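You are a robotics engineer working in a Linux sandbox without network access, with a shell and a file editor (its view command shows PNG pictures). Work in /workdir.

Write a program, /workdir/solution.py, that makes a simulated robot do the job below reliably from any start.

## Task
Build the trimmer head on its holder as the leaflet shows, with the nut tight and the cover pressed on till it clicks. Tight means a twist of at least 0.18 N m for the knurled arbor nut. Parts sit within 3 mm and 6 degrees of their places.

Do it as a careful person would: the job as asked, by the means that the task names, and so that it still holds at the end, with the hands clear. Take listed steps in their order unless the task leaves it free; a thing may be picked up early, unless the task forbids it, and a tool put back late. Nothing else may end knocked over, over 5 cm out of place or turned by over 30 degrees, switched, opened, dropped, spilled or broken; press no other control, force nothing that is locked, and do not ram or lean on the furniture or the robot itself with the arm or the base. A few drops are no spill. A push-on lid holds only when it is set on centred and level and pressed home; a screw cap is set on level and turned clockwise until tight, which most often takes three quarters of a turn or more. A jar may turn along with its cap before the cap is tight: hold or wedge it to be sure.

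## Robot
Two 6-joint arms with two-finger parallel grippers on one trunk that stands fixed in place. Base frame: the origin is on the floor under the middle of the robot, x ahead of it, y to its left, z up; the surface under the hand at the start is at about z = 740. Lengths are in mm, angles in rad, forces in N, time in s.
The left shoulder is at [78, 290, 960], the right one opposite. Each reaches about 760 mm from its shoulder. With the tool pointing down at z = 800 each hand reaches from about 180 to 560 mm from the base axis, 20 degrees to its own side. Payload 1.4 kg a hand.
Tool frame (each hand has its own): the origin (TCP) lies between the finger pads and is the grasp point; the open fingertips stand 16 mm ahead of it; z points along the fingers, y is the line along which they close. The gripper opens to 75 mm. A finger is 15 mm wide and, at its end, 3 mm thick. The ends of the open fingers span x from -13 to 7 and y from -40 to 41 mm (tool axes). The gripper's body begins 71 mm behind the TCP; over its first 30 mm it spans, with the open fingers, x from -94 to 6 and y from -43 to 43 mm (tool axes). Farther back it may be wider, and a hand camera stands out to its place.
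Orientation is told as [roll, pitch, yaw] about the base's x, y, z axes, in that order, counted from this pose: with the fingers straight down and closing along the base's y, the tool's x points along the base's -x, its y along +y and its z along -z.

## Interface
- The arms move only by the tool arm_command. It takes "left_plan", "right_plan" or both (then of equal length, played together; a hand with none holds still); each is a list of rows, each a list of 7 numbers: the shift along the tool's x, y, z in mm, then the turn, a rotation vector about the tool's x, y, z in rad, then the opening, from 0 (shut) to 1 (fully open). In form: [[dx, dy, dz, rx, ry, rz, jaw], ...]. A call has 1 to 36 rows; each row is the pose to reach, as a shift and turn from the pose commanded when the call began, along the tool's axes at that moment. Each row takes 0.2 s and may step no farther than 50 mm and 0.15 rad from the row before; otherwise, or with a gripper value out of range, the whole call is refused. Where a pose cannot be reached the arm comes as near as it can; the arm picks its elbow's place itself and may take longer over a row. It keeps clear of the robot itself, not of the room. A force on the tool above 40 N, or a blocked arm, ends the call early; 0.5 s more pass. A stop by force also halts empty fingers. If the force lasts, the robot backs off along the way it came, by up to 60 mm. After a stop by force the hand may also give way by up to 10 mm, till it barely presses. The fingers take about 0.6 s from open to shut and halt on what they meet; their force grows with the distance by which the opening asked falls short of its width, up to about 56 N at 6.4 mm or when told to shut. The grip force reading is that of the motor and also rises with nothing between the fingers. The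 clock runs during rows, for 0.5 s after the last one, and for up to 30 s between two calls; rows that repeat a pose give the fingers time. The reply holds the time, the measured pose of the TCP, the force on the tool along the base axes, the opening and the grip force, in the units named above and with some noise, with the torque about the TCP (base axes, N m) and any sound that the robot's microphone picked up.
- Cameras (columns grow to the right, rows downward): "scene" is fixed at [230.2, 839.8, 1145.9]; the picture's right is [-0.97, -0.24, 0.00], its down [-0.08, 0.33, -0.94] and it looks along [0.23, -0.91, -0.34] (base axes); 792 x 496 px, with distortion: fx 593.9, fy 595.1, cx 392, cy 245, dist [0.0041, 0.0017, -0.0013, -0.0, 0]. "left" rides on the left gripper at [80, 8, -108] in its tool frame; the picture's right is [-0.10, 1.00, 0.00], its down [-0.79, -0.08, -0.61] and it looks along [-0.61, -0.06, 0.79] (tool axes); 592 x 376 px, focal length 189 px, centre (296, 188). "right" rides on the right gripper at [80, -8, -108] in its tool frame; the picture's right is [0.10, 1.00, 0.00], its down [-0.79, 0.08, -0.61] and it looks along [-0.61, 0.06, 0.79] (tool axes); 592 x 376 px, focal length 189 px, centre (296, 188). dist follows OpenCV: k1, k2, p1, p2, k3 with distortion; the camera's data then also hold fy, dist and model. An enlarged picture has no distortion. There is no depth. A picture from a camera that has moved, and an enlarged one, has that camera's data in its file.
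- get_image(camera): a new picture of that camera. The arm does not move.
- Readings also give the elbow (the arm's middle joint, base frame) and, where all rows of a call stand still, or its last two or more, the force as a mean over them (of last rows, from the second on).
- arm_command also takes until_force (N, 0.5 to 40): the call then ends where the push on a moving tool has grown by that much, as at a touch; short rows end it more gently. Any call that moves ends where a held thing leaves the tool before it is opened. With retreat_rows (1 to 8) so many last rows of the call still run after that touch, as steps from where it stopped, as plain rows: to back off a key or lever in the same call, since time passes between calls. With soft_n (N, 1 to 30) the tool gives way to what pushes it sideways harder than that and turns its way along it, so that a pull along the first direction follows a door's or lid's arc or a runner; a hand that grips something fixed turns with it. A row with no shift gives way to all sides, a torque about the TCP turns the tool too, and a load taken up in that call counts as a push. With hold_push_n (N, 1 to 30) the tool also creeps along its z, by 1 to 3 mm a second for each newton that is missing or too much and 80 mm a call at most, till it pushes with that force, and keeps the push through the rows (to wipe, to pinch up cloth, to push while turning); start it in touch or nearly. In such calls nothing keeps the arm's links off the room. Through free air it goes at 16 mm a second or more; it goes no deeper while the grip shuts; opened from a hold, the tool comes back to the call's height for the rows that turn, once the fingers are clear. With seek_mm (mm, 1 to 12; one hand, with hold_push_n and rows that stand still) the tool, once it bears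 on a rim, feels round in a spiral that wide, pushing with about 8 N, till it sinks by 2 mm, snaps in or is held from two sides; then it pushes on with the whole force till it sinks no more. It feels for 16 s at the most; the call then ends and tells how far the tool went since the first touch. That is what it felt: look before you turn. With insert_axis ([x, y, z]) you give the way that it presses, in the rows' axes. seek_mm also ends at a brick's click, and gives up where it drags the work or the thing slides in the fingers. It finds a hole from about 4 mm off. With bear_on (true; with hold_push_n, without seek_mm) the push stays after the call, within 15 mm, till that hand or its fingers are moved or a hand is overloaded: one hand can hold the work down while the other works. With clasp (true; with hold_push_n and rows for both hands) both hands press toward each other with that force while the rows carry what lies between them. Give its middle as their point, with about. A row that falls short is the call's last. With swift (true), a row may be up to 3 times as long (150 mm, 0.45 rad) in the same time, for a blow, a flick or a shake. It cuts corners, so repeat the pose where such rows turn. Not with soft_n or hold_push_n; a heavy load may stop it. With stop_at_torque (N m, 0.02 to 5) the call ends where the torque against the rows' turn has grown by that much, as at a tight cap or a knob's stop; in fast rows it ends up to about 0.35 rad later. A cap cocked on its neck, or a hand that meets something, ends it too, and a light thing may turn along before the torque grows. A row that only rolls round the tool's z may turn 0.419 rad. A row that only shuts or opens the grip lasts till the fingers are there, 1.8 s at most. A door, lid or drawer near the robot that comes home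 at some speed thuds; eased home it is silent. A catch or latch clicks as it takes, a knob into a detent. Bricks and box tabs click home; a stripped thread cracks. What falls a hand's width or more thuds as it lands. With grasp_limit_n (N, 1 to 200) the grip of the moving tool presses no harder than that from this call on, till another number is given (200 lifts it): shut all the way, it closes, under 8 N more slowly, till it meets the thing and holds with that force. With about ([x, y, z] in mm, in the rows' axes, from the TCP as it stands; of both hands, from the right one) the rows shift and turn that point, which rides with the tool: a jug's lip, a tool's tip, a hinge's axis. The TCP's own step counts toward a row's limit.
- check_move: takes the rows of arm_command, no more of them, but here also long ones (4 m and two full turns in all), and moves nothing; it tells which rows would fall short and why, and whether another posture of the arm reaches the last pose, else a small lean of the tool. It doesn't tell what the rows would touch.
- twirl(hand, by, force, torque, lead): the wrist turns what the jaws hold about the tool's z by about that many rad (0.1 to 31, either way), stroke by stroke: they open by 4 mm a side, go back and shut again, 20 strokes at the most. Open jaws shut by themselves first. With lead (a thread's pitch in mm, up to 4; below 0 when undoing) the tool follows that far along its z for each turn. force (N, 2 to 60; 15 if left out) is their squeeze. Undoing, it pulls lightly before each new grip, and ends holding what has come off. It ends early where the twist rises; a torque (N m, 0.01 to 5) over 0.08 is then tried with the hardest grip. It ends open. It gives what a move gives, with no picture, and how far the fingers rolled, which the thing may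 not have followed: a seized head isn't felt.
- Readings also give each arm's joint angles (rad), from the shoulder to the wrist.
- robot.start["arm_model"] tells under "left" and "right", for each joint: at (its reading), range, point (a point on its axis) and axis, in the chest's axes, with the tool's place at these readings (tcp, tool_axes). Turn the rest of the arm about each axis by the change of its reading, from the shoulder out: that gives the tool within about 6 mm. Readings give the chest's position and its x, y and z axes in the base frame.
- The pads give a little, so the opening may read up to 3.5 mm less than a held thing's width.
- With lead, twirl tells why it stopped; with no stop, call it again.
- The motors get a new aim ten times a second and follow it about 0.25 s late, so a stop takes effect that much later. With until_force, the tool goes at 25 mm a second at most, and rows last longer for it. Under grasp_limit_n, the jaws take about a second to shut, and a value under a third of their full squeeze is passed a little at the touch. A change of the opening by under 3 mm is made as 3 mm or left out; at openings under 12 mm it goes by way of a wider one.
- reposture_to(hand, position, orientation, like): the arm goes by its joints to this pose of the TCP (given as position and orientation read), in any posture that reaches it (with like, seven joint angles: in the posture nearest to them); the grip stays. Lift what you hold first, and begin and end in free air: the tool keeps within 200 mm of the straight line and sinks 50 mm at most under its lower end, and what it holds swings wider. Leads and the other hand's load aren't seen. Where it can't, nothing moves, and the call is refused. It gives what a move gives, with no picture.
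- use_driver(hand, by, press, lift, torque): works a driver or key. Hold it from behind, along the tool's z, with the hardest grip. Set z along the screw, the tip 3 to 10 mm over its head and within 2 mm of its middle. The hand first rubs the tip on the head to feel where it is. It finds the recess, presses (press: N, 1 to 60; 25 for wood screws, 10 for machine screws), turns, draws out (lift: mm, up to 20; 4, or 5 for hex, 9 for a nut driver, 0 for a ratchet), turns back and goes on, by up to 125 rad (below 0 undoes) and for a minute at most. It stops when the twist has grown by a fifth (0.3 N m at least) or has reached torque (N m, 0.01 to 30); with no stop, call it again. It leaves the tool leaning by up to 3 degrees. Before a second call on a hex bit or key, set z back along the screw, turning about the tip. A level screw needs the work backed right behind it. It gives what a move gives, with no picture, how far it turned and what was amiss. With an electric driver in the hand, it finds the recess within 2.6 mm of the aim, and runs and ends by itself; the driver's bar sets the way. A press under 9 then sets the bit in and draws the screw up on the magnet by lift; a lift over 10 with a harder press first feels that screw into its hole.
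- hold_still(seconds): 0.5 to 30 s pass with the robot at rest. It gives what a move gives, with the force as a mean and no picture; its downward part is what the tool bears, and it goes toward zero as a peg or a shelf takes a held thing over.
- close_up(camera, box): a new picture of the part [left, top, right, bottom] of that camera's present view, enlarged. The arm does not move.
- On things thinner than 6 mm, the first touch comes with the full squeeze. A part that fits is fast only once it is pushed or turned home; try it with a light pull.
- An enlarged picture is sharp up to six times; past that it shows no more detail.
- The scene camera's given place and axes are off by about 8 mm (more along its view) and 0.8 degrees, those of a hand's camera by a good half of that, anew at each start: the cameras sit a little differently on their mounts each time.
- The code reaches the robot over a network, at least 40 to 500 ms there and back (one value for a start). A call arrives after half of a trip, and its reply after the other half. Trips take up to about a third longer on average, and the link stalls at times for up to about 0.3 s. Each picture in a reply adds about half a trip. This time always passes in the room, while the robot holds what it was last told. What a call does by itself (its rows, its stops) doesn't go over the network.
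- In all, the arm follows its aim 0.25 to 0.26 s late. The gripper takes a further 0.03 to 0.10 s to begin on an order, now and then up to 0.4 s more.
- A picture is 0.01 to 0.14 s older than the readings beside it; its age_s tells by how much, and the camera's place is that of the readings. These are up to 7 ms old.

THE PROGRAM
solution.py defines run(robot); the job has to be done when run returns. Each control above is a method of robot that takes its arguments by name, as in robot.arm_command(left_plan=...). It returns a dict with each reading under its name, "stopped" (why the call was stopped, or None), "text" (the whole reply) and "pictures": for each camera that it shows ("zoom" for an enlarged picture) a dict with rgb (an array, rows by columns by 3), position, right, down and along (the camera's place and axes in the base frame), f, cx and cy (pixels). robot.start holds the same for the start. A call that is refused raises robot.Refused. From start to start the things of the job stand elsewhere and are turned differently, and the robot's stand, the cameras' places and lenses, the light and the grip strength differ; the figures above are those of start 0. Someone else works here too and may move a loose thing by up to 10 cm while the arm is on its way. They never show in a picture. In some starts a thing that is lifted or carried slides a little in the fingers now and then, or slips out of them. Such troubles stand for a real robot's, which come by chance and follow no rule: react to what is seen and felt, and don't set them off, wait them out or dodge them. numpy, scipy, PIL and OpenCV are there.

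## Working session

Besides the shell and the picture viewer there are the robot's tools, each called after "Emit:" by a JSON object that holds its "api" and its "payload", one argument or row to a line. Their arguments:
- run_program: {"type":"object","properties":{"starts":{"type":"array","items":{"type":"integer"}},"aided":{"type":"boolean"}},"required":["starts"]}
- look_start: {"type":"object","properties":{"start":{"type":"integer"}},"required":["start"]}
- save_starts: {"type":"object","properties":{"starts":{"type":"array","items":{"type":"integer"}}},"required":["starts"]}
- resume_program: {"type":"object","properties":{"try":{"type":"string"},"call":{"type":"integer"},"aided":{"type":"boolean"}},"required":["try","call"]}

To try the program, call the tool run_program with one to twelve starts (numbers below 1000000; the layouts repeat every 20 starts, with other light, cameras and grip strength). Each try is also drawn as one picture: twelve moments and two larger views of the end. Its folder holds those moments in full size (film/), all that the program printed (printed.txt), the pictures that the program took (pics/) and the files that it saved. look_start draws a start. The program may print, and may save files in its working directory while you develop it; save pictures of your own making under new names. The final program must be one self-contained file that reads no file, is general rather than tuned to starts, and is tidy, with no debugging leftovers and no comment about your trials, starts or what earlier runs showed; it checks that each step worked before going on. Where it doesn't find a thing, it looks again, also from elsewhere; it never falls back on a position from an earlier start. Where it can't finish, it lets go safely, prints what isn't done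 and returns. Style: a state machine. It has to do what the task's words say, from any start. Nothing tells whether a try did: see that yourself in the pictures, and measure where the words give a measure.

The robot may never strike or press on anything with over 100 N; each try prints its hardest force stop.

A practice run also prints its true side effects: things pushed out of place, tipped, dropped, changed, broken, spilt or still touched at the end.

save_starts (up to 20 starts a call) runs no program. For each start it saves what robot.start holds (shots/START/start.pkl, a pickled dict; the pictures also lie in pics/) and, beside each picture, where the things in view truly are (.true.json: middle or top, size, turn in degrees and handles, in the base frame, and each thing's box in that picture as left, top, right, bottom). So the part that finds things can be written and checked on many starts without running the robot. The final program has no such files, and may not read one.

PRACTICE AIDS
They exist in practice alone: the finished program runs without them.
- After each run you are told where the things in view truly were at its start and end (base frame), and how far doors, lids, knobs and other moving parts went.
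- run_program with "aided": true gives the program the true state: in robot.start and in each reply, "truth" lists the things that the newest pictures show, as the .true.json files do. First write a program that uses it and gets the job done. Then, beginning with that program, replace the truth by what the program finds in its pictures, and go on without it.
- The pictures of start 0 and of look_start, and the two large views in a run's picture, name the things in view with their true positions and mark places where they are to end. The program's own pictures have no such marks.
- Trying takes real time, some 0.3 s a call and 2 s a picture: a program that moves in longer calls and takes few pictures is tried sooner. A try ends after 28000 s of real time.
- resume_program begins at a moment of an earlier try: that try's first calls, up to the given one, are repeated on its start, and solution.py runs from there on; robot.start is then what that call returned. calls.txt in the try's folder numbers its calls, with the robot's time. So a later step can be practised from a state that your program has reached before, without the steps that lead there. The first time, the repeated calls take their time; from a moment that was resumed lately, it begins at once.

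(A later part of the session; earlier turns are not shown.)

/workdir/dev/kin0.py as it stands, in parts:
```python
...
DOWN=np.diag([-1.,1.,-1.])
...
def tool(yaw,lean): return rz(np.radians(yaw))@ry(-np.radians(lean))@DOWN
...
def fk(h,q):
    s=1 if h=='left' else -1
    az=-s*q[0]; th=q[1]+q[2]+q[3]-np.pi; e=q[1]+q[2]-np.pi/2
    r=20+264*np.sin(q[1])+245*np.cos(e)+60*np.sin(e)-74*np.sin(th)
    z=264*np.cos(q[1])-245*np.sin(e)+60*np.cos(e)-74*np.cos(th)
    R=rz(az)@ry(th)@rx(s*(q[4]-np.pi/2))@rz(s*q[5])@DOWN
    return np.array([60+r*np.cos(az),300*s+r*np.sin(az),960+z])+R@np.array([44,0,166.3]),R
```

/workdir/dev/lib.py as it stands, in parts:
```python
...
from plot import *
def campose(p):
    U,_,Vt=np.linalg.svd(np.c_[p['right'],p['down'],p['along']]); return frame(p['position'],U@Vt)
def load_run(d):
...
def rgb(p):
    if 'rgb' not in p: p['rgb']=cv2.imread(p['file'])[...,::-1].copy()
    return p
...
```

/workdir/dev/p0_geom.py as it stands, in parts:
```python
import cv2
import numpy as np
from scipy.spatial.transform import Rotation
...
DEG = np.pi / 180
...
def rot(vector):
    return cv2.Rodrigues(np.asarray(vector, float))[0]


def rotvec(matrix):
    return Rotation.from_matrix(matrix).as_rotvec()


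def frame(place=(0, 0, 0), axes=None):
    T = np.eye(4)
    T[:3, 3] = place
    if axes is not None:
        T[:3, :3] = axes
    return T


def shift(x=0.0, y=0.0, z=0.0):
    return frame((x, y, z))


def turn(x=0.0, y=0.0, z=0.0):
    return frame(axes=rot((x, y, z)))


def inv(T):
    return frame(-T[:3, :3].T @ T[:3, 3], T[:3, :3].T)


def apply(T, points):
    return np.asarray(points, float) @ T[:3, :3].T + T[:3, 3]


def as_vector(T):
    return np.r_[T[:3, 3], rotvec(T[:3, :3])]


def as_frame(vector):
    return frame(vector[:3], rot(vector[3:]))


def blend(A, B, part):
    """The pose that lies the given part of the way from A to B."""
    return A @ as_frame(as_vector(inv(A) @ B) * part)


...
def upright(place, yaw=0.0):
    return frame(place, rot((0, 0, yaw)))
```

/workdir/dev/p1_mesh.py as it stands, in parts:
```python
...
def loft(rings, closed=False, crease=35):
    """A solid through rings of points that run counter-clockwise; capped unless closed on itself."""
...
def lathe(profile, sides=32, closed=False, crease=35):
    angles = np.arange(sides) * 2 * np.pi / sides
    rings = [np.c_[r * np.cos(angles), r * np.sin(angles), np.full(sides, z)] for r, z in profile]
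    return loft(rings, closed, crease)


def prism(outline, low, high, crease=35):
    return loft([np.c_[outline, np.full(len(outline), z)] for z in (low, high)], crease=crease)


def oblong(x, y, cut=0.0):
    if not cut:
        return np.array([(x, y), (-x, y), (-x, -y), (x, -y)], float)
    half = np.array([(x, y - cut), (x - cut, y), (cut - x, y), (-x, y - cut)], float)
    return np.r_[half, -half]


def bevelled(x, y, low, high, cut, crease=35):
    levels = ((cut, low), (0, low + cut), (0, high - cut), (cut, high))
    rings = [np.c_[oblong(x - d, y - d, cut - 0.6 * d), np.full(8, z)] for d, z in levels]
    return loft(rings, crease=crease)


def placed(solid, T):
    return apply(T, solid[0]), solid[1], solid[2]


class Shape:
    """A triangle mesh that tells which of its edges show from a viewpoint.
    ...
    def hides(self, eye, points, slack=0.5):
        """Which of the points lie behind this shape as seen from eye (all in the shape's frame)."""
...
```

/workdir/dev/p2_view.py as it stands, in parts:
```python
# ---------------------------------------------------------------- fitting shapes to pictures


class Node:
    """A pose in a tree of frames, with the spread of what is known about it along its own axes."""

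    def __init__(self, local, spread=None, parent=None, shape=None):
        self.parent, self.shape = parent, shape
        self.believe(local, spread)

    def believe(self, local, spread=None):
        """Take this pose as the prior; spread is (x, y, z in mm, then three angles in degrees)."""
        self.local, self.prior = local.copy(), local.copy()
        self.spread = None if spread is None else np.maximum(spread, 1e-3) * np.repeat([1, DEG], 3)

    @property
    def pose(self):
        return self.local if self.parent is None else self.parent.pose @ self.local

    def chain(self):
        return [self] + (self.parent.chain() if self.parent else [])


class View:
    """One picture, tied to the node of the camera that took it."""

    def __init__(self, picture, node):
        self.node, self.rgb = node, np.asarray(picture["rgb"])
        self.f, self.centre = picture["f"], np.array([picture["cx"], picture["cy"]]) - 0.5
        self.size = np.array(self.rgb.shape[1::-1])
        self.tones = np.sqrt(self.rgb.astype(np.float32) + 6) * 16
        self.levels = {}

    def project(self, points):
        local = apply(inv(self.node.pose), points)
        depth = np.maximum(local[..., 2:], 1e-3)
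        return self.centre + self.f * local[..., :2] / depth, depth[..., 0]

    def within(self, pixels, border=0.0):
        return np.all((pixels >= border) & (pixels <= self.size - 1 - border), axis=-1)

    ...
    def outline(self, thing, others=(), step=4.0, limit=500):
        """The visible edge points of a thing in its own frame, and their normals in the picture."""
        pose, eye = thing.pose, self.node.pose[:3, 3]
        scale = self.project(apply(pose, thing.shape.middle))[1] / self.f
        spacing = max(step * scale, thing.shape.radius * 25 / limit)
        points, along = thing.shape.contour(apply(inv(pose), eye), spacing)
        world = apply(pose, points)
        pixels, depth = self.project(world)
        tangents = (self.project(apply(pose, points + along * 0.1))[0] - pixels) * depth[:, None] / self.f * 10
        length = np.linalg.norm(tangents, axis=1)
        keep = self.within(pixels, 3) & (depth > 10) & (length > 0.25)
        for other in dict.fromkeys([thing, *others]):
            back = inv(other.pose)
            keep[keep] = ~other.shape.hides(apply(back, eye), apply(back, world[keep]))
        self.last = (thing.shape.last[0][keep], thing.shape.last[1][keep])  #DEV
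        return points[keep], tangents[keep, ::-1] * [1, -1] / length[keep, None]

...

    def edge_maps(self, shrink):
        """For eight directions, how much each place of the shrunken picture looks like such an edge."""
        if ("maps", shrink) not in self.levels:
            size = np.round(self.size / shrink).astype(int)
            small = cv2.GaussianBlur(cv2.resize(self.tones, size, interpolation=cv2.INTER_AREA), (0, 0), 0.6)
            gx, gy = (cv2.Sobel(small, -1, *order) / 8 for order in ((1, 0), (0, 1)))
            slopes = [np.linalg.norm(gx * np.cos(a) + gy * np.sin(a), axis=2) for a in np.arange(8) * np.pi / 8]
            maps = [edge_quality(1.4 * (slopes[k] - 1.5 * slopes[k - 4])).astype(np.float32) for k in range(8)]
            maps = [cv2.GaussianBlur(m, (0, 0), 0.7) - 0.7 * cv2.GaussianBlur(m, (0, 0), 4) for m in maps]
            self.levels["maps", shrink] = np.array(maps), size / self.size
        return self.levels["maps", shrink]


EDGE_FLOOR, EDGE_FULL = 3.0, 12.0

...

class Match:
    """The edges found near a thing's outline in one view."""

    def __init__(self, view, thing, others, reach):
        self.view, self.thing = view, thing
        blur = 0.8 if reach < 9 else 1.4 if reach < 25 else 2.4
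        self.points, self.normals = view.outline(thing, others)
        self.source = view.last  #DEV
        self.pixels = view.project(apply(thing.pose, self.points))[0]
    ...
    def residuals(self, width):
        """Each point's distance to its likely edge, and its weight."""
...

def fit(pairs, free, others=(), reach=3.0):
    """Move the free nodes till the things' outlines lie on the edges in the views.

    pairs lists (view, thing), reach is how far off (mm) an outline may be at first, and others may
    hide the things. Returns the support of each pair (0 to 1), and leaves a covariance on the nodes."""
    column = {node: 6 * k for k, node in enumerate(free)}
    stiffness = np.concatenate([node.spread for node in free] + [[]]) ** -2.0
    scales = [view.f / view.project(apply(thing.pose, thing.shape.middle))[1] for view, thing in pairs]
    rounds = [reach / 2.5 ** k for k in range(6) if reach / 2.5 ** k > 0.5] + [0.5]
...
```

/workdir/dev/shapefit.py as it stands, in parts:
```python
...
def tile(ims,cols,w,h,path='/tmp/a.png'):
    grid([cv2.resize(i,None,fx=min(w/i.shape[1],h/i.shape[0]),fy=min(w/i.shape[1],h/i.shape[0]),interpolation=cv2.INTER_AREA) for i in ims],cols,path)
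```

View /tmp/a.png

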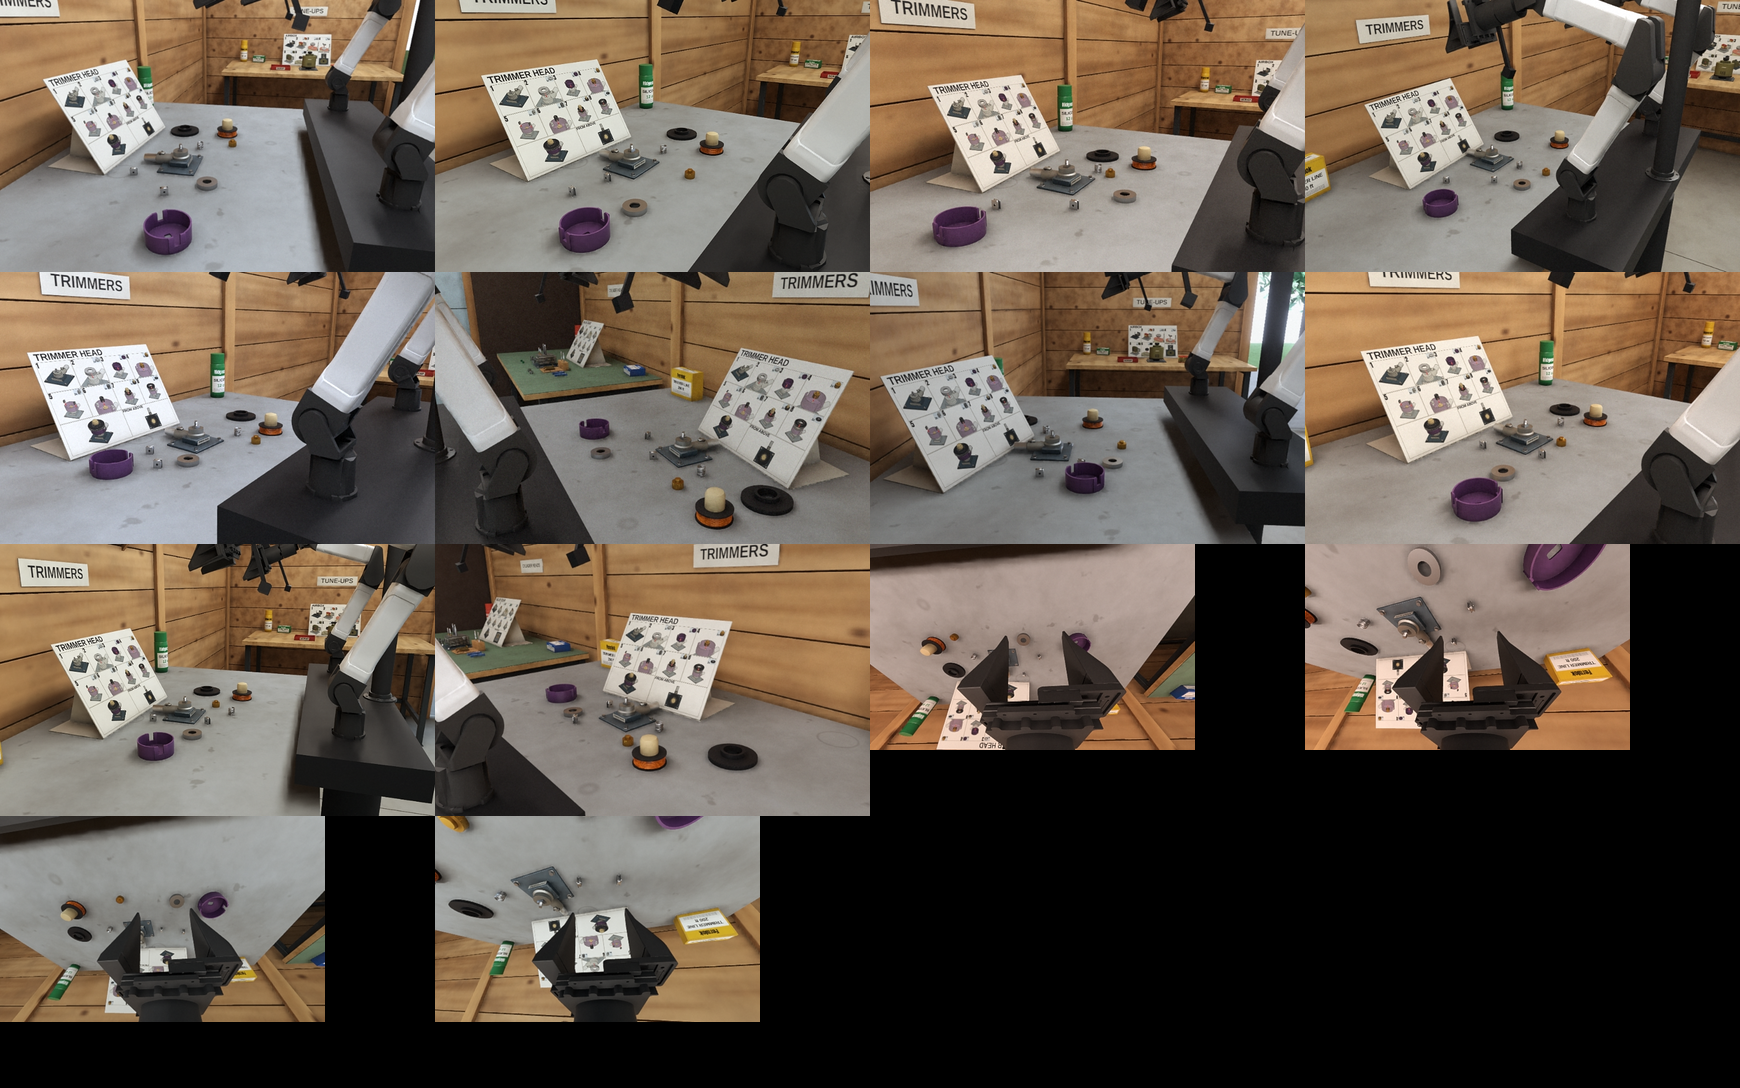

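```bash
mkdir -p /workdir/src && cd /workdir/src && cp ../dev/p0_geom.py 10_geom.py && grep -v '#DEV' ../dev/p1_mesh.py > 20_mesh.py
cat > 30_parts.py <<'E'
# ---------------------------------------------------------------- the things (origin: middle of the foot)


def holder_shape():
    solids = [
        bevelled(55, 65, 0, 6, 1.5, crease=70),
        bevelled(28, 32, 5, 24, 3.5, crease=70),
        lathe([(26, 24), (26, 32), (22, 35), (22, 48)], crease=30),
        bevelled(6.6, 9.6, 46, 55, 1.3, crease=70),
        lathe([(4.1, 55), (4.1, 69)], 16),
        placed(prism(oblong(5.6, 28.1), 0, 0.2), shift(-28, 0, 14.8) @ turn(y=-90 * DEG)),
        placed(lathe([(17, 10), (17, 80), (14, 80), (14, 118)], 12, crease=None), shift(z=22) @ turn(y=82 * DEG)),
    ]
    for x, y in oblong(44, 54):
        solids += [placed(lathe([(6.9, 6), (6.9, 7)], 16), shift(x, y)),
                   placed(lathe([(5.2, 7), (5.2, 13)], 6), shift(x, y))]
    return Shape(solids)


def housing_shape():
    hole = oblong(10, 7, 2)
    rim = 22 * hole / np.linalg.norm(hole, axis=1, keepdims=True)
    points, faces, _ = loft([np.c_[ring, np.full(8, z)] for ring, z in ((rim, 4), (hole, 4), (hole, 0), (rim, 0))])
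    floor = [(points, faces[:48], 60), lathe([(47.7, 0), (47.7, 4), (14, 4), (14, 0)], closed=True, crease=None)]
    section = np.array([(45, 0, 0), (45, 0, 38), (48, 0, 38), (48, 0, 0)])
    wall = loft([section @ rot((0, 0, a)).T for a in np.linspace(20 * DEG, 160 * DEG, 13)])
    ear = np.array([(6.4, 16), (17.4, 16), (17.4, 38), (7.4, 38), (6.4, 36)])
    outward = frame((42.5, 0, 0), [[0, 0, 1], [1, 0, 0], [0, 1, 0]])
    half = [wall] + [placed(prism(outline, 0, 5, crease=50), outward)
                     for outline in (ear, ear[::-1] * [-1, 1], oblong(17.4, 6.5) + [0, 9.5])]
    return Shape(floor + half + [placed(solid, turn(z=np.pi)) for solid in half])


def eyelet_shape():
    flanges = [placed(prism(oblong(0.8, 9.85), 0, 20.9), shift(x)) for x in (-3.8, 3.8)]
    bore = placed(lathe([(2.65, -5.25), (2.65, 5.25)], 12), shift(z=10.4) @ turn(y=90 * DEG))
    return Shape(flanges + [prism(oblong(3, 5.8), 0.5, 20.9), bore])


def finger_shape():
    """The finger on the tool's +y side, its tip's inner face at y = 0, with its share of the gripper's body."""
    levels = ((-27, 6, -46.6, 2, 14.5), (-10, 6, -30.7, 0.85, 7.5), (14.5, 6, -8, -0.1, 3.3), (16, 5.5, -5.3, -0.1, 3))
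    rings = [np.array([(far, inner, z), (near, inner, z), (near - 1, outer, z), (far, outer - 0.7, z)])
             for z, near, far, inner, outer in levels]
    points, faces, _ = loft(rings)
    root = [np.array([(far, 3, z), (6, 3, z), (6, 25, z), (far, 25, z)]) for z, far in ((-62, -96), (-45, -84))]
    return Shape([(points, np.r_[faces[:-4], faces[-3::2]], 179), loft(root + rings[:1], crease=None)])


def body_shape():
    return Shape([placed(prism(oblong(51, 43), -82, -60, crease=None), shift(-44)),
                  placed(lathe([(30, -200), (30, -82)], 8, crease=None), shift(-44))])


def is_purple(red, green, blue):
    return green < 0.75 * np.minimum(red, blue)


def is_warm(red, green, blue):
    return blue < 0.5 * red


def is_plain(red, green, blue):
    return (blue > 0.55 * red) & (green > 0.8 * np.minimum(red, blue))


@dataclass(frozen=True)
class Kind:
    """What is known of a part beforehand; heights are in mm."""

    name: str
    shape: Shape
    radius: float
    height: float
    tint: object            # test that the part's colour passes
    round: bool = True      # if not, it looks the same after half a turn
    grip_height: float = 0  # where the fingertips take it
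    grip_width: float = 0
    grip_aside: float = 0   # distance of the grip from the part's axis
    squeeze: float = 20     # N
    entry: float = 0        # height of its foot on the holder when it first meets what guides it
    seat: float = 0         # height of its foot on the holder when it is home


HOLDER = Kind("holder", holder_shape(), 85, 69, is_plain, round=False)
CUP = Kind("guard cup", Shape([lathe([(28, 0), (28, 13), (12, 13), (12, 10), (25, 10), (25, 0)], closed=True)]),
           28, 13, is_plain, grip_height=9.5, grip_width=56, entry=48, seat=38)
HOUSING = Kind("spool housing", housing_shape(), 48, 38, is_purple, round=False,
               grip_height=24, grip_width=4, grip_aside=46.3, squeeze=30, entry=55, seat=51)
NUT = Kind("arbor nut", Shape([lathe([(13.65, 0), (13.65, 16), (7.85, 16), (7.85, 21.5), (6.75, 23)], 24, crease=45)]),
           13.65, 23, is_warm, grip_height=12.5, grip_width=27.3, entry=69, seat=55)
EYELET = Kind("line eyelet", eyelet_shape(), 11, 21, is_plain, round=False,
              grip_height=12.5, grip_width=10, squeeze=30, entry=89, seat=67)
SPRING = Kind("spool spring", Shape([lathe([(10.65, 0), (10.65, 23), (8.6, 23), (8.6, 0)], 24, closed=True)]),
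              10.65, 23, is_plain, grip_height=16, grip_width=21.3, squeeze=12, entry=78, seat=71)
SPOOL = Kind("wound spool", Shape([lathe([(38.5, 0), (38.5, 3), (34.7, 3), (34.7, 23), (38.5, 23), (38.5, 26),
                                          (20, 26), (20, 54), (17, 60)], crease=45)]),
             38.5, 60, is_warm, grip_height=44, grip_width=40, entry=95, seat=60)
COVER = Kind("spool cover", Shape([lathe([(54.5, 0), (54.5, 10), (27, 10), (27, 21), (21, 21), (21, 7), (50, 7),
                                          (50, 0)], closed=True)]),
             54.5, 21, is_plain, grip_height=19, grip_width=54, squeeze=30, entry=118, seat=82)
FINGER, BODY = finger_shape(), body_shape()


E
python - <<'E'
old=open('../dev/p2_view.py').read()
def between(a,b): return ''.join(l for l in old[old.index(a):old.index(b)].splitlines(True) if '#DEV' not in l)
view=between('class View:','EDGE_FLOOR, EDGE_FULL =')
view=view.replace('''    def edge_maps(''','''    def tinted(self, kind, pose):
        """The share of a part's picture that has its colour."""
        corners = self.project(apply(pose, kind.shape.vertices))[0]
        mask = np.zeros(self.rgb.shape[:2], np.uint8)
        cv2.fillConvexPoly(mask, cv2.convexHull(np.clip(corners, -1e4, 1e4).astype(np.int32)), 1)
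        return float(kind.tint(*self.rgb[mask > 0].T.astype(float)).sum() / max(mask.sum(), 1))

    def edge_maps(''')
match=between('class Match:','def fit(pairs')
head='''# ---------------------------------------------------------------- fitting shapes to pictures

EDGE_FLOOR, EDGE_FULL = 3.0, 12.0


def edge_quality(strength):
    excess = np.maximum(strength - EDGE_FLOOR, 0)
    return excess / (excess + EDGE_FULL)


class Node:
    """A pose in a tree of frames. Its six unknowns are shifts along and turns about its own axes."""

    units = np.repeat([1, DEG], 3)

    def __init__(self, local, parent=None, shape=None):
        self.local, self.parent, self.shape = local, parent, shape

    @property
    def pose(self):
        return self.local if self.parent is None else self.parent.pose @ self.local

    def chain(self):
        return [self] + (self.parent.chain() if self.parent else [])

    def twists(self):
        """For each unknown a column: how the base's origin moves and how things turn with it."""
        pose = self.pose
        axes = pose[:3, :3]
        return np.block([[axes, np.cross(pose[:3, 3], axes.T).T], [np.zeros((3, 3)), axes]])

    def nudge(self, step):
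        self.local = self.local @ as_frame(step)


'''
tail='''class Belief:
    """A Kalman filter over the unknowns of many nodes, fed with the edges in pictures."""

    def __init__(self):
        self.blocks, self.covariance = {}, np.zeros((0, 0))

    def assume(self, node, spread):
        """Forget what was learnt of the node's error and give it this spread (mm and degrees)."""
        if node not in self.blocks:
            self.blocks[node] = slice(len(self.covariance), len(self.covariance) + 6)
            self.covariance = np.pad(self.covariance, (0, 6))
        self.covariance[self.blocks[node]] = self.covariance[:, self.blocks[node]] = 0
        self.loosen(node, np.maximum(spread, 1e-3))

    def loosen(self, node, spread):
        self.covariance[self.blocks[node], self.blocks[node]] += np.diag((spread * node.units) ** 2)

    def remember(self):
        return self.covariance.copy(), {node: dict(vars(node)) for node in self.blocks}

    def recall(self, memory):
        self.covariance = memory[0].copy()
        for node, state in memory[1].items():
            vars(node).update(state)

    def twists(self, thing, seen_from):
        """How the thing moves against another node with each unknown."""
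        twists = np.zeros((6, len(self.covariance)))
        for sign, end in ((1, thing), (-1, seen_from)):
            for node in end.chain():
                if node in self.blocks:
                    twists[:, self.blocks[node]] += sign * node.twists()
        return twists

    def doubt(self, view, thing):
        """The spread, in pixels, of where the thing shows in the view."""
        world = apply(thing.pose, thing.shape.middle + np.r_[np.eye(3), -np.eye(3)] * thing.shape.radius / 2)
        twists, camera = self.twists(thing, view.node), view.node.pose
        across = [np.c_[np.tile(axis, (6, 1)), np.cross(world, axis)] @ twists for axis in camera[:3, :2].T]
        variance = sum(np.sum(rows @ self.covariance * rows, axis=1).mean() for rows in across)
        return np.sqrt(variance) * view.f / max(view.project(world)[1].mean(), 50)

    def fit(self, pairs, others=(), widest=np.inf):
        """Move the nodes till the outlines of the (view, thing) pairs lie on edges; gives each one's support.

        The others may hide the things. Edges are sought no farther than widest (mm) from an outline."""
        scales = [view.scale(thing) for view, thing in pairs]
        doubts = [min(2 * self.doubt(*pair), widest * scale, 60) for pair, scale in zip(pairs, scales)]
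        stiffness, moved = np.linalg.inv(self.covariance), np.zeros(len(self.covariance))
        for shrink in (1, 2.3, 5, 12, 30):
            finest = [max(0.5 * scale, 2.5) for scale in scales]
            spans = np.maximum(np.array(doubts) / shrink, finest)
            matches = [Match(view, thing, others, 1.3 * span) for (view, thing), span in zip(pairs, spans)]
            for part in (0.6, 0.5, 0.4, 0.3, 0.25, 0.25):
                normal, pull = stiffness.copy(), -stiffness @ moved
                for match, span in zip(matches, spans):
                    width = max(span * part, 0.7)
                    gaps, weights = match.residuals(width)
                    weights = weights / (width ** 2 * (2 + weights.sum() / 100))
                    slopes = match.slopes()
                    rows = np.c_[slopes, np.cross(match.world, slopes)]
                    twists = self.twists(match.thing, match.view.node)
                    normal += twists.T @ (rows.T @ (rows * weights[:, None])) @ twists
                    pull += twists.T @ (rows.T @ (gaps * weights))
                step = np.linalg.solve(normal, pull)
                moved += step
                for node, block in self.blocks.items():
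                    node.nudge(step[block])
            if np.all(spans <= finest):
                break
        covariance = np.linalg.inv(normal)
        self.covariance = (covariance + covariance.T) / 2
        return [float(match.support.sum() / max(len(match.support), 15)) for match in matches]


def scan(view, thing, reach, yaws=(0.0,), others=(), grain=1.0):
    """Try the thing at level offsets and turns from its pose; gives the best score and that pose."""
    start, camera = thing.pose, view.node.pose
    maps, factor = view.edge_maps(max(1.0, np.round(grain * view.scale(thing) * 1.5) / 2))
    steps = np.arange(-reach, reach + grain / 2, grain)
    offsets = np.stack(np.meshgrid(steps, steps, [0.0]), -1).reshape(-1, 3)
    shifts = (offsets @ camera[:3, :3]).astype(np.float32).T[:, :, None]
    best = (-1.0, start)
    for yaw in yaws:
        pose = frame(start[:3, 3], rot((0, 0, yaw)) @ start[:3, :3])
        points, normals = view.outline(Node(pose, shape=thing.shape), others, step=2.0, limit=200)
        if len(points) < 12:
            continue
        directions = np.round(np.arctan2(normals[:, 1], normals[:, 0]) * 8 / np.pi).astype(int) % 8
        x, y, depth = apply(inv(camera) @ pose, points).astype(np.float32).T[:, None] + shifts
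        u, v = (np.clip((along * view.f / np.maximum(depth, 1) + middle + 0.5) * k, 0, size - 1).astype(int)
                for along, middle, k, size in zip((x, y), view.centre, factor, maps.shape[:0:-1]))
        scores = maps[directions, v, u].sum(1) / (len(points) + 8)
        if scores.max() > best[0]:
            best = (float(scores.max()), frame(offsets[scores.argmax()]) @ pose)
    return best


'''
view=view.replace('''    def within(''','''    def scale(self, thing):
        """Pixels to the mm at the thing."""
        return self.f / max(self.project(apply(thing.pose, thing.shape.middle))[1], 30)

    def within(''')
view=view.replace('''        scale = self.project(apply(pose, thing.shape.middle))[1] / self.f
        spacing = max(step * scale,''','''        spacing = max(step / self.scale(thing),''')
view=view.replace('''            self.levels["maps", shrink] = np.array(maps), size / self.size''','''            maps = np.pad(np.array(maps)[:, 1:-1, 1:-1], ((0, 0), (1, 1), (1, 1)))
            self.levels["maps", shrink] = maps, size / self.size''')
open('40_vision.py','w').write(head+view+match+tail)
s=open('10_geom.py').read()
s=s.replace("import cv2\n","from dataclasses import dataclass\n\nimport cv2\n")
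open('10_geom.py','w').write(s)
E
cat > ../dev/lib2.py <<'E'
import pickle, glob, json, os, time, sys
from plot import *
for f in sorted(glob.glob('/workdir/src/[0-9]*.py')): exec(compile(open(f).read(),f,'exec'))
np.set_printoptions(precision=2,suppress=True,linewidth=200)
_s=open('/workdir/dev/lib.py').read(); exec(_s[_s.index('def campose'):])
E
cat > ../dev/t14.py <<'E'
from lib2 import *
KN={'guard cup':CUP,'spool housing':HOUSING,'line eyelet':EYELET,'spool spring':SPRING,'wound spool':SPOOL,'knurled arbor nut':NUT,'spool cover':COVER}
for d in sorted(glob.glob('../runs/010_*')):
    log=load_run(d); truth=log[0][2]['truth']; t0=time.time()
    truth=json.load(open('../shots/%d/pics/000_scene.true.json'%(int(d.split('start')[1])%20)))['things']
    cam=Node(campose(log[0][3]['scene'])); views=[View(rgb(p['zoom']),cam) for n,kw,r,p in log if n=='close_up' and kw['camera']=='scene']
    out=[]; known=[]
    for kind in (HOLDER,HOUSING,SPOOL,COVER,CUP,NUT,EYELET,SPRING):
        c=[]
        for x in range(300,750,60):
            for y in range(-420,421,60):
                n=Node(upright((x,y,740)),shape=kind.shape)
                v=min(views,key=lambda v:np.abs(v.project(n.pose[:3,3])[0]/v.size-.5).max())
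                if not v.within(v.project(n.pose[:3,3])[0]): continue
                if kind is HOLDER and (abs(x-550)>100 or abs(y)>130): continue
                yaws=[0] if kind.round else np.arange(-20,21,10)*DEG if kind is HOLDER else np.arange(6)*np.pi/6
                s,T=scan(v,n,30,yaws,known,grain=1.5)
                if s>0 and not any(k.shape.hides(apply(inv(k.pose),cam.pose[:3,3]),apply(inv(k.pose)@T,[kind.shape.middle]))[0] or np.linalg.norm((T-k.pose)[:2,3])<k.r+kind.radius for k in known): c.append((s,T,v.tinted(kind,T)))
        c.sort(key=lambda a:-a[0]); 
        tr=[np.array(t['centre'][:2]) for t in truth if KN.get(t['name']) is kind] or [np.array([551,0])]
        ok=lambda T:min(np.linalg.norm(T[:2,3]-t) for t in tr)<(65 if kind.radius>20 else 55)
        u=[]
        for a in c:
            if a[2]>0.15 and all(np.linalg.norm((a[1]-b[1])[:2,3])>25 for b in u): u.append(a)
        out.append(kind.name.split()[-1][:4]+' '+' '.join('%s%d/%d'%('*'*int(ok(T)),s*100,t*10) for s,T,t in u[:3+(kind is EYELET)]))
        for s,T,t in [a for a in u[:4] if ok(a[1])][:len(tr)]: k=Node(T,shape=kind.shape); k.r=min(kind.radius,60); known.append(k)
    print(d[-2:],'%.0fs'%(time.time()-t0),' | '.join(out))
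E
cd ../dev; python t14.py
```

```text
20 15s hold *17/10 9/8 7/9 | hous *16/8 *9/5 *6/5 | spoo *28/2 7/3 5/3 | cove *28/9 8/8 6/9 | cup *26/9 14/10 10/6 | nut *22/7 10/2 *7/3 | eyel 21/8 17/10 *17/10 *16/10 | spri 18/10 *17/10 12/10
22 14s hold *25/9 *6/9 *6/9 | hous *23/9 *8/4 *5/6 | spoo *38/2 *9/2 3/2 | cove *41/9 7/9 7/9 | cup *31/9 10/10 8/9 | nut *31/8 7/3 *4/4 | eyel 25/9 *22/9 19/9 18/9 | spri *17/9 15/5 14/10
25 14s hold *21/9 7/9 6/9 | hous *25/8 8/4 7/4 | spoo *29/3 7/2 | cove *34/9 *9/9 8/9 | cup *30/9 9/9 9/10 | nut *27/7 8/3 7/2 | eyel 25/9 *23/9 *21/9 16/10 | spri *18/9 13/10 13/8
26 14s hold *23/9 7/9 *6/9 | hous *28/9 10/4 6/3 | spoo *39/3 12/2 | cove *37/9 7/9 6/9 | cup *33/9 11/10 10/9 | nut *33/8 5/4 | eyel *24/9 *23/9 19/10 19/9 | spri *18/10 15/10 13/10
27 14s hold *17/9 *6/9 6/9 | hous *20/9 12/2 *11/4 | spoo 27/3 *12/3 3/2 | cove 33/9 *14/9 9/9 | cup *23/9 9/10 9/5 | nut 29/8 13/3 *9/3 | eyel 35/9 28/9 28/7 27/10 | spri 17/10 16/10 16/6
30 14s hold *16/9 5/9 5/9 | hous *16/7 11/3 *5/5 | spoo *33/2 *12/2 | cove *22/9 8/9 6/9 | cup *23/9 9/10 8/8 | nut *27/8 *4/4 | eyel 17/9 17/10 *16/10 16/10 | spri *12/9 12/8 12/10
31 14s hold *14/10 7/10 7/10 | hous *24/9 *12/4 6/5 | spoo *30/3 *10/2 *5/2 | cove *13/9 6/9 6/8 | cup *26/9 11/10 8/6 | nut *31/8 *8/3 6/4 | eyel 19/9 19/10 18/10 17/10 | spri *16/10 14/9 12/9
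33 14s hold *22/9 *6/9 6/9 | hous *23/8 8/4 *5/7 | spoo *32/3 7/2 3/2 | cove *29/9 8/9 7/10 | cup *27/9 12/9 9/10 | nut *29/8 7/4 | eyel 20/10 *18/9 18/9 *17/9 | spri *17/10 13/10 13/10
35 14s hold *22/9 7/9 7/9 | hous *26/8 13/4 11/3 | spoo *35/3 *10/3 *6/2 | cove *40/9 *15/9 7/9 | cup *32/9 9/10 9/5 | nut *30/8 *11/2 8/3 | eyel 28/10 *24/9 *22/9 22/10 | spri *22/9 15/8 14/10
37 14s hold *20/9 *6/9 6/9 | hous *28/9 10/3 6/5 | spoo *34/2 *4/2 | cove *19/9 9/9 8/9 | cup *27/9 11/9 10/10 | nut *28/8 *12/4 8/1 | eyel 19/8 *19/9 17/9 17/10 | spri 17/9 *16/10 15/10
```

```bash
cd /workdir/src && python - <<'E'
s=open('40_vision.py').read()
s=s.replace('''    def doubt(self, view, thing):''','''    def observe(self, view, thing, pose):
        """Learn that the thing shows in the view about where it would at this pose."""
        here, there = (apply(T, thing.shape.middle) for T in (thing.pose, pose))
        ray = there - view.node.pose[:3, 3]
        across = np.linalg.svd(ray[None])[2][1:]
        rows = np.c_[across, np.cross(here, across)] @ self.twists(thing, view.node)
        gain = self.covariance @ rows.T @ np.linalg.inv(rows @ self.covariance @ rows.T + np.eye(2) * 1.2 ** 2)
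        self.correct(gain @ across @ (there - here))
        self.covariance = self.covariance - gain @ rows @ self.covariance

    def correct(self, step):
        for node, block in self.blocks.items():
            node.nudge(step[block])

    def doubt(self, view, thing):''')
s=s.replace('''                for node, block in self.blocks.items():
                    node.nudge(step[block])
            if np.all''','''                self.correct(step)
            if np.all''')
s=s.replace('''def scan(view, thing, reach, yaws=(0.0,), others=(), grain=1.0):
    """Try the thing at level offsets and turns from its pose; gives the best score and that pose."""''','''def scan(view, thing, reach, yaws=(0.0,), others=(), grain=1.0, level=True):
    """Try the thing at turns and at offsets, level or else across the view; gives the best score and pose."""''')
s=s.replace('''    shifts = (offsets @''','''    if not level:
        ray = apply(start, thing.shape.middle) - camera[:3, 3]
        offsets = offsets @ np.linalg.svd(ray[None])[2][::-1]
    shifts = (offsets @''')
open('40_vision.py','w').write(s)
E
cat > 50_arm.py <<'E'
# ---------------------------------------------------------------- the arms

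SHOULDER = np.array([60.0, 300.0, 960.0])
UPPER_ARM, FOREARM, ELBOW_KINK = 264.0, np.hypot(245, 60), np.arctan2(60, 245)
WRIST_TO_TCP = np.array([44.0, 0.0, 166.3])
JOINT_LOW = np.array([-2.5, -1.5, ELBOW_KINK + 0.1, -1.5, 0.1, -2.0])
JOINT_HIGH = np.array([2.9, 2.0, 3.0, 1.5, 3.05, 2.0])
STIFFNESS = np.array([80, 80, 80, 10, 10, 10]) * 1000.0   # N mm / rad
FRICTION = np.array([4, 16, 12, 7, 6, 6]) * 1e-3          # rad by which a joint trails its aim
PLAY = np.array([2.5, 0, 0, 0, 0, 0]) * 1e-3              # rad by which a link trails its motor
FULL_GAP = 75.0
PINCH = np.array([-1.5, 0.0, 12.0])                       # the spot of the fingertips that takes a part


class Trouble(Exception):
    """A step did not go as it should."""


def forward(side, joints):
    """The tool's pose at these joint angles, and each joint's twist."""
    s = SIDE[side]
    links = ((frame(SHOULDER * [1, s, 1]), (0, 0, -s)), (shift(20), (0, 1, 0)), (shift(z=UPPER_ARM), (0, 1, 0)),
             (shift(-60, 0, 245), (0, 1, 0)), (frame((0, 0, 74), [[-1, 0, 0], [0, 0, s], [0, s, 0]]), (s, 0, 0)),
             (np.eye(4), (0, 0, s)))
    pose, points, axes = np.eye(4), [], []
    for (link, axis), angle in zip(links, joints):
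        pose = pose @ link @ turn(*np.multiply(axis, angle))
        points.append(pose[:3, 3])
        axes.append(pose[:3, :3] @ axis)
    return pose @ frame(DOWN @ WRIST_TO_TCP, DOWN), np.c_[np.cross(points, axes), axes].T


def inverse(side, pose):
    """The joint angles for a tool pose, elbow up; the elbow comes out straight where it is too far."""
    s = SIDE[side]
    x, y, z = apply(pose, -WRIST_TO_TCP) - SHOULDER * [1, s, 1]
    bearing = np.arctan2(y, x)
    wrist = rot((0, 0, -bearing)) @ pose[:3, :3] @ DOWN
    pitch = np.arctan2(wrist[0, 2], wrist[2, 2])
    out, up = np.hypot(x, y) - 20 + 74 * np.sin(pitch), z + 74 * np.cos(pitch)
    bend = np.arccos(np.clip((out ** 2 + up ** 2 - UPPER_ARM ** 2 - FOREARM ** 2) / (2 * UPPER_ARM * FOREARM), -1, 1))
    shoulder = np.arctan2(out, up) - np.arctan2(FOREARM * np.sin(bend), UPPER_ARM + FOREARM * np.cos(bend))
    elbow = bend + ELBOW_KINK
    return np.array([-s * bearing, shoulder, elbow, np.pi + pitch - shoulder - elbow,
                     np.pi / 2 - s * np.arcsin(np.clip(wrist[1, 2], -1, 1)), s * np.arctan2(wrist[1, 0], wrist[1, 1])])


def leaning(place, yaw, lean):
    """The tool's pose with its pinch at the place, closing level, the fingers leaning away along the yaw."""
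    return frame(place, rot((0, 0, yaw)) @ rot((0, -lean, 0)) @ DOWN) @ frame(-PINCH)


def camera_pose(picture):
    u, _, v = np.linalg.svd(np.c_[picture["right"], picture["down"], picture["along"]])
    return frame(picture["position"], u @ v)


def read_pose(reply, side):
    axes = Rotation.from_euler("xyz", reply[side + "_orientation"]).as_matrix() @ DOWN
    return frame(reply[side + "_position"], axes)


class Hand(Node):
    """A tool's true pose: that of the read joint angles plus offsets, which are its unknowns."""

    units = np.full(6, DEG)

    def __init__(self, side, joints):
        super().__init__(None)
        self.side, self.joints, self.offsets, self.slack = side, joints, np.zeros(6), np.zeros(6)
        self.nudge(0)

    def twists(self):
        return self.joint_twists

    def nudge(self, step):
        self.offsets = self.offsets + step
        self.local, self.joint_twists = forward(self.side, self.joints + self.offsets + self.slack)

    def follow(self, joints):
        self.slack = np.clip(self.slack + self.joints - joints, -PLAY, PLAY)
        self.joints = joints
        self.nudge(0)

    def jacobian(self, point):
        """How each joint shifts this point and turns the tool."""
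        twists = self.joint_twists
        return np.r_[twists[:3] + np.cross(twists[3:].T, point).T, twists[3:]]


class Arm:
    """Moves one hand to true poses, making up for the joints' offsets, friction and play."""

    def __init__(self, robot, side, belief):
        self.robot, self.side, self.belief = robot, side, belief
        pose, picture = read_pose(robot.start, side), robot.start["pictures"][side]
        self.hand = Hand(side, inverse(side, pose))
        self.camera = Camera(side, picture, inv(pose) @ camera_pose(picture), self.hand)
        self.fingers = [Node(np.eye(4), self.hand, FINGER) for _ in range(2)]
        self.body = Node(np.eye(4), self.hand, BODY)
        belief.assume(self.hand, (1, 1, 1, 2, 2, 2))
        belief.assume(self.camera, (3.5, 3.5, 8, 0.5, 0.5, 0.5))
        self.aim, self.pushed = self.hand.joints, np.zeros(6)
        self.opening, self.parked, self.heard = FULL_GAP, False, ""
        self.note(robot.start)

    @property
    def pose(self):
        return self.hand.pose

    def note(self, reply):
        """Take in the readings of a reply."""
        joints = inverse(self.side, read_pose(reply, self.side))
        moved = np.abs(joints - self.hand.joints)
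        self.belief.loosen(self.hand, (np.minimum(moved / 2, 0.002) + 0.004 * moved + 0.0002) / DEG)
        self.hand.follow(joints)
        self.gap = reply[self.side + "_finger_gap"]
        self.force = np.array(reply.get(self.side + "_mean force", reply[self.side + "_wrist_force"]))
        self.torque = np.array(reply[self.side + "_torque"])
        self.heard += " ".join(line for line in reply["text"].splitlines() if "sound" in line or "hear" in line)
        self.fingers[0].local = shift(y=self.gap / 2)
        self.fingers[1].local = shift(y=-self.gap / 2) @ np.diag([1.0, -1, 1, 1])

    def joints_for(self, pose):
        return inverse(self.side, pose) - self.hand.offsets

    def leeway(self, pose):
        """How far, in rad, the tightest joint is from its limit at this pose."""
        joints = inverse(self.side, pose)
        both = np.array([joints, joints - self.hand.offsets])
        return min((both - JOINT_LOW).min(), (JOINT_HIGH - both).min())

    def play(self, aims, rest=2, **options):
        """Run through these joint aims, one to a row, and stay on the last for so many more rows."""
        aims = np.clip(list(aims) + [aims[-1]] * rest, JOINT_LOW, JOINT_HIGH)
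        for batch in np.array_split(aims, (len(aims) + 35) // 36):
            origin = inv(forward(self.side, self.aim)[0])
            rows = [[*as_vector(origin @ forward(self.side, aim)[0]).tolist(), self.opening / FULL_GAP] for aim in batch]
            reply = self.robot.arm_command(**{self.side + "_plan": rows}, **options)
            self.aim, self.parked = batch[-1], False
            self.note(reply)
            if reply["stopped"]:
                self.aim, self.pushed = self.hand.joints, np.zeros(6)
                raise Trouble(reply["stopped"])

    def aim_for(self, change):
        """The aim that changes the joints by so much; a joint that turns back first has to undo its lag."""
        way = np.sign(change) * (np.abs(change) > 0.0007)
        lag = np.abs(way) * (way - self.pushed) * 0.75 * FRICTION
        self.pushed = np.where(way != 0, way, self.pushed)
        return self.aim + (change + lag + way * PLAY + self.hand.slack) * np.abs(way)

    def sweep(self, aim, pace=30.0, via=None, **options):
        """Go to the aim at so many mm a row, evenly in the joints or else bent by via(part of the way)."""
        def along(part):
            return self.aim + (aim - self.aim) * part + (via(part) if via else 0)

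        poses = [forward(self.side, along(part))[0] for part in np.linspace(0, 1, 9)]
        steps = np.array([as_vector(inv(a) @ b) for a, b in zip(poses, poses[1:])])
        lengths = np.maximum(np.linalg.norm(steps[:, :3], axis=1) / pace, np.linalg.norm(steps[:, 3:], axis=1) / 0.11)
        count = int(np.ceil(8 * lengths.max() + 1e-6))
        self.play([along((k + 1) / count) for k in range(count)], **options)

    def go(self, pose, pace=30.0, straight=False, **options):
        if self.leeway(pose) < 0:
            raise Trouble("a pose is out of reach")
        start = self.pose
        first, last = inverse(self.side, start), inverse(self.side, pose)

        def via(part):
            return inverse(self.side, blend(start, pose, part)) - first - (last - first) * part

        self.sweep(self.aim_for(last - first), pace, via if straight else None, **options)

    def rise(self, height, pace=12.0):
        """Go straight up, or down for a height below zero."""
        self.go(shift(z=height) @ self.pose, pace, straight=True)

    def trim(self, pose, point, within=0.3):
        """Bring a point of the tool's frame level to where it would be at the pose, by the joints that do not stick."""
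        fine = [0, 3, 4, 5]
        for _ in range(6):
            here = apply(self.pose, point)
            error = np.r_[apply(pose, point) - here, rotvec(pose[:3, :3] @ self.pose[:3, :3].T)]
            if np.linalg.norm(error[:2]) < within and abs(error[5]) < 0.02:
                return
            weights = np.array([1 / 0.1, 1 / 0.1, 0, 1 / 0.02, 1 / 0.02, 1 / 0.01])
            rows = np.r_[self.hand.jacobian(here)[:, fine] * weights[:, None], np.diag([250, 30, 30, 30])]
            change = np.zeros(6)
            change[fine] = np.linalg.lstsq(rows, np.r_[error * weights, np.zeros(4)], rcond=None)[0]
            self.play([self.aim_for(change)], rest=1)

    def strain(self, point, force, twist=0.0):
        """The change of aim that puts this force (N) on a point, and this twist (N mm) about the vertical."""
        return self.hand.jacobian(point).T @ np.r_[force, 0, 0, twist] / STIFFNESS

    def set_gap(self, gap, **options):
        self.opening = float(np.clip(gap, 0, FULL_GAP))
        self.play([self.aim], rest=3, **options)

    def park_pose(self):
        return leaning((410, SHOULDER[1] * SIDE[self.side], 1195), 0, 70 * DEG)

    def park_by_joints(self):
        """Go to the park pose in a way that also makes the commanded pose known."""
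        pose = self.park_pose()
        joints = inverse(self.side, pose)
        reply = self.robot.reposture_to(
            hand=self.side, position=pose[:3, 3].tolist(), like=np.insert(joints, 2, 0).tolist(),
            orientation=Rotation.from_matrix(pose[:3, :3] @ DOWN).as_euler("xyz").tolist())
        self.note(reply)
        self.aim, self.parked = joints, True
        self.pushed = np.clip((joints - self.hand.joints) / FRICTION, -1, 1)


E
cat > 45_camera.py <<'E'
class Camera(Node):
    def __init__(self, name, picture, local, parent=None):
        super().__init__(local, parent)
        self.name, self.whole = name, View(picture, self)

    def box(self, robot, middle, zoom):
        """An enlarged picture around a pixel of the whole view."""
        half = self.whole.size / np.clip(zoom, 1.05, 6) / 2
        middle = np.clip(middle, half, self.whole.size - half)
        reply = robot.close_up(camera=self.name, box=np.r_[middle - half, middle + half].tolist())
        return View(reply["pictures"]["zoom"], self)

    def frame_in(self, robot, points, margin):
        """The closest picture of these points and so many mm around them; None if they are out of sight."""
        pixels, depth = self.whole.project(points)
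        if depth.min() < 20 or not self.whole.within(pixels.mean(0)):
            return None
        border = margin * self.whole.f / depth.mean()
        low, high = np.maximum(pixels.min(0) - border, 0), np.minimum(pixels.max(0) + border, self.whole.size)
        return self.box(robot, (low + high) / 2, (self.whole.size / (high - low)).min())


E
cd ../dev; cat > t15.py <<'E'
from lib2 import *
import kin0 as K
for h in SIDE:
    q=np.array([.5,.9,1.2,.4,1.3,.3]); T,tw=forward(h,q); p,R=K.fk(h,q)
    print(np.abs(T-frame(p,R)).max(),np.abs(inverse(h,T)-q).max())
L=[]
for d in sorted(glob.glob('../runs/010_*')):
    log=pickle.load(open(d+'/log.pkl','rb')); cmd={};last={};out={h:[] for h in SIDE}
    for name,kw,r,_ in log[1:]:
        if name=='reposture_to': h=kw['hand']; cmd[h]=frame(kw['position'],Rotation.from_euler('xyz',kw['orientation']).as_matrix()@DOWN)
        elif name=='arm_command': h=list(kw)[0][:-5]; cmd[h]=cmd[h]@as_frame(np.array(kw[h+'_plan'][-1][:6]))
        else: continue
        out[h].append(inverse(h,cmd[h])-inverse(h,read_pose(r,h)))
    print(d[-2:],*[np.round((o[2]-o[4])*500).astype(int) for o in out.values()],*[np.round((o[2]+o[4])*500).astype(int) for o in out.values()])
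E
python t15.py
```

```text
3.410605131648481e-13 7.771561172376096e-16
3.410605131648481e-13 7.771561172376096e-16
20 [5 9 0 7 5 2] [ 7 10  0 10  6  2] [  1   5 -13   2   3   5] [ -2   4 -10  -2  -3   5]
22 [  5  14 -11  19   9   1] [ 6 11 -1 12  5  0] [ -2   6 -16   2  -4   3] [ 1  0 -9 -3  1  7]
25 [ 9 11  0 12  9  2] [ 4 10  1 15  6 -1] [ -5   1 -11   1  -6   5] [  0   3 -15   1   3   6]
26 [ 4  8 -6 10  6  2] [5 4 8 3 7 6] [ -1   4 -10   3  -1   3] [  0   6 -17   1   0   4]
27 [ 1 10  0  7  4  0] [4 8 3 8 8 0] [ -2   6 -14  -3  -4   2] [  2   6 -15  -2  -1   4]
30 [  3  16 -12  19   3   1] [ 4  9 -6 17  4  1] [  3  10 -23   3   3   8] [-3  5 -7 -4 -1  3]
31 [ 7 13 -6 11 12  3] [ 8 15 -3 13 11  1] [-5  1 -4 -7 -7 -1] [ -1   4 -11   0  -2   6]
33 [5 8 0 6 4 5] [4 8 1 9 9 1] [ 1  2 -8 -5  2  4] [ -1   4 -10  -4  -1   4]
35 [ 2 15 -7 15  1  2] [-5 15 -6 13 -5 -4] [  3   7 -18   2   3   5] [10  3 -6 -8 10  7]
37 [ 5 12 -4 11  5  1] [ 0 14 -6 10  1 -2] [  2   6 -15   2   3   5] [  3   8 -16  -4   2   3]
```

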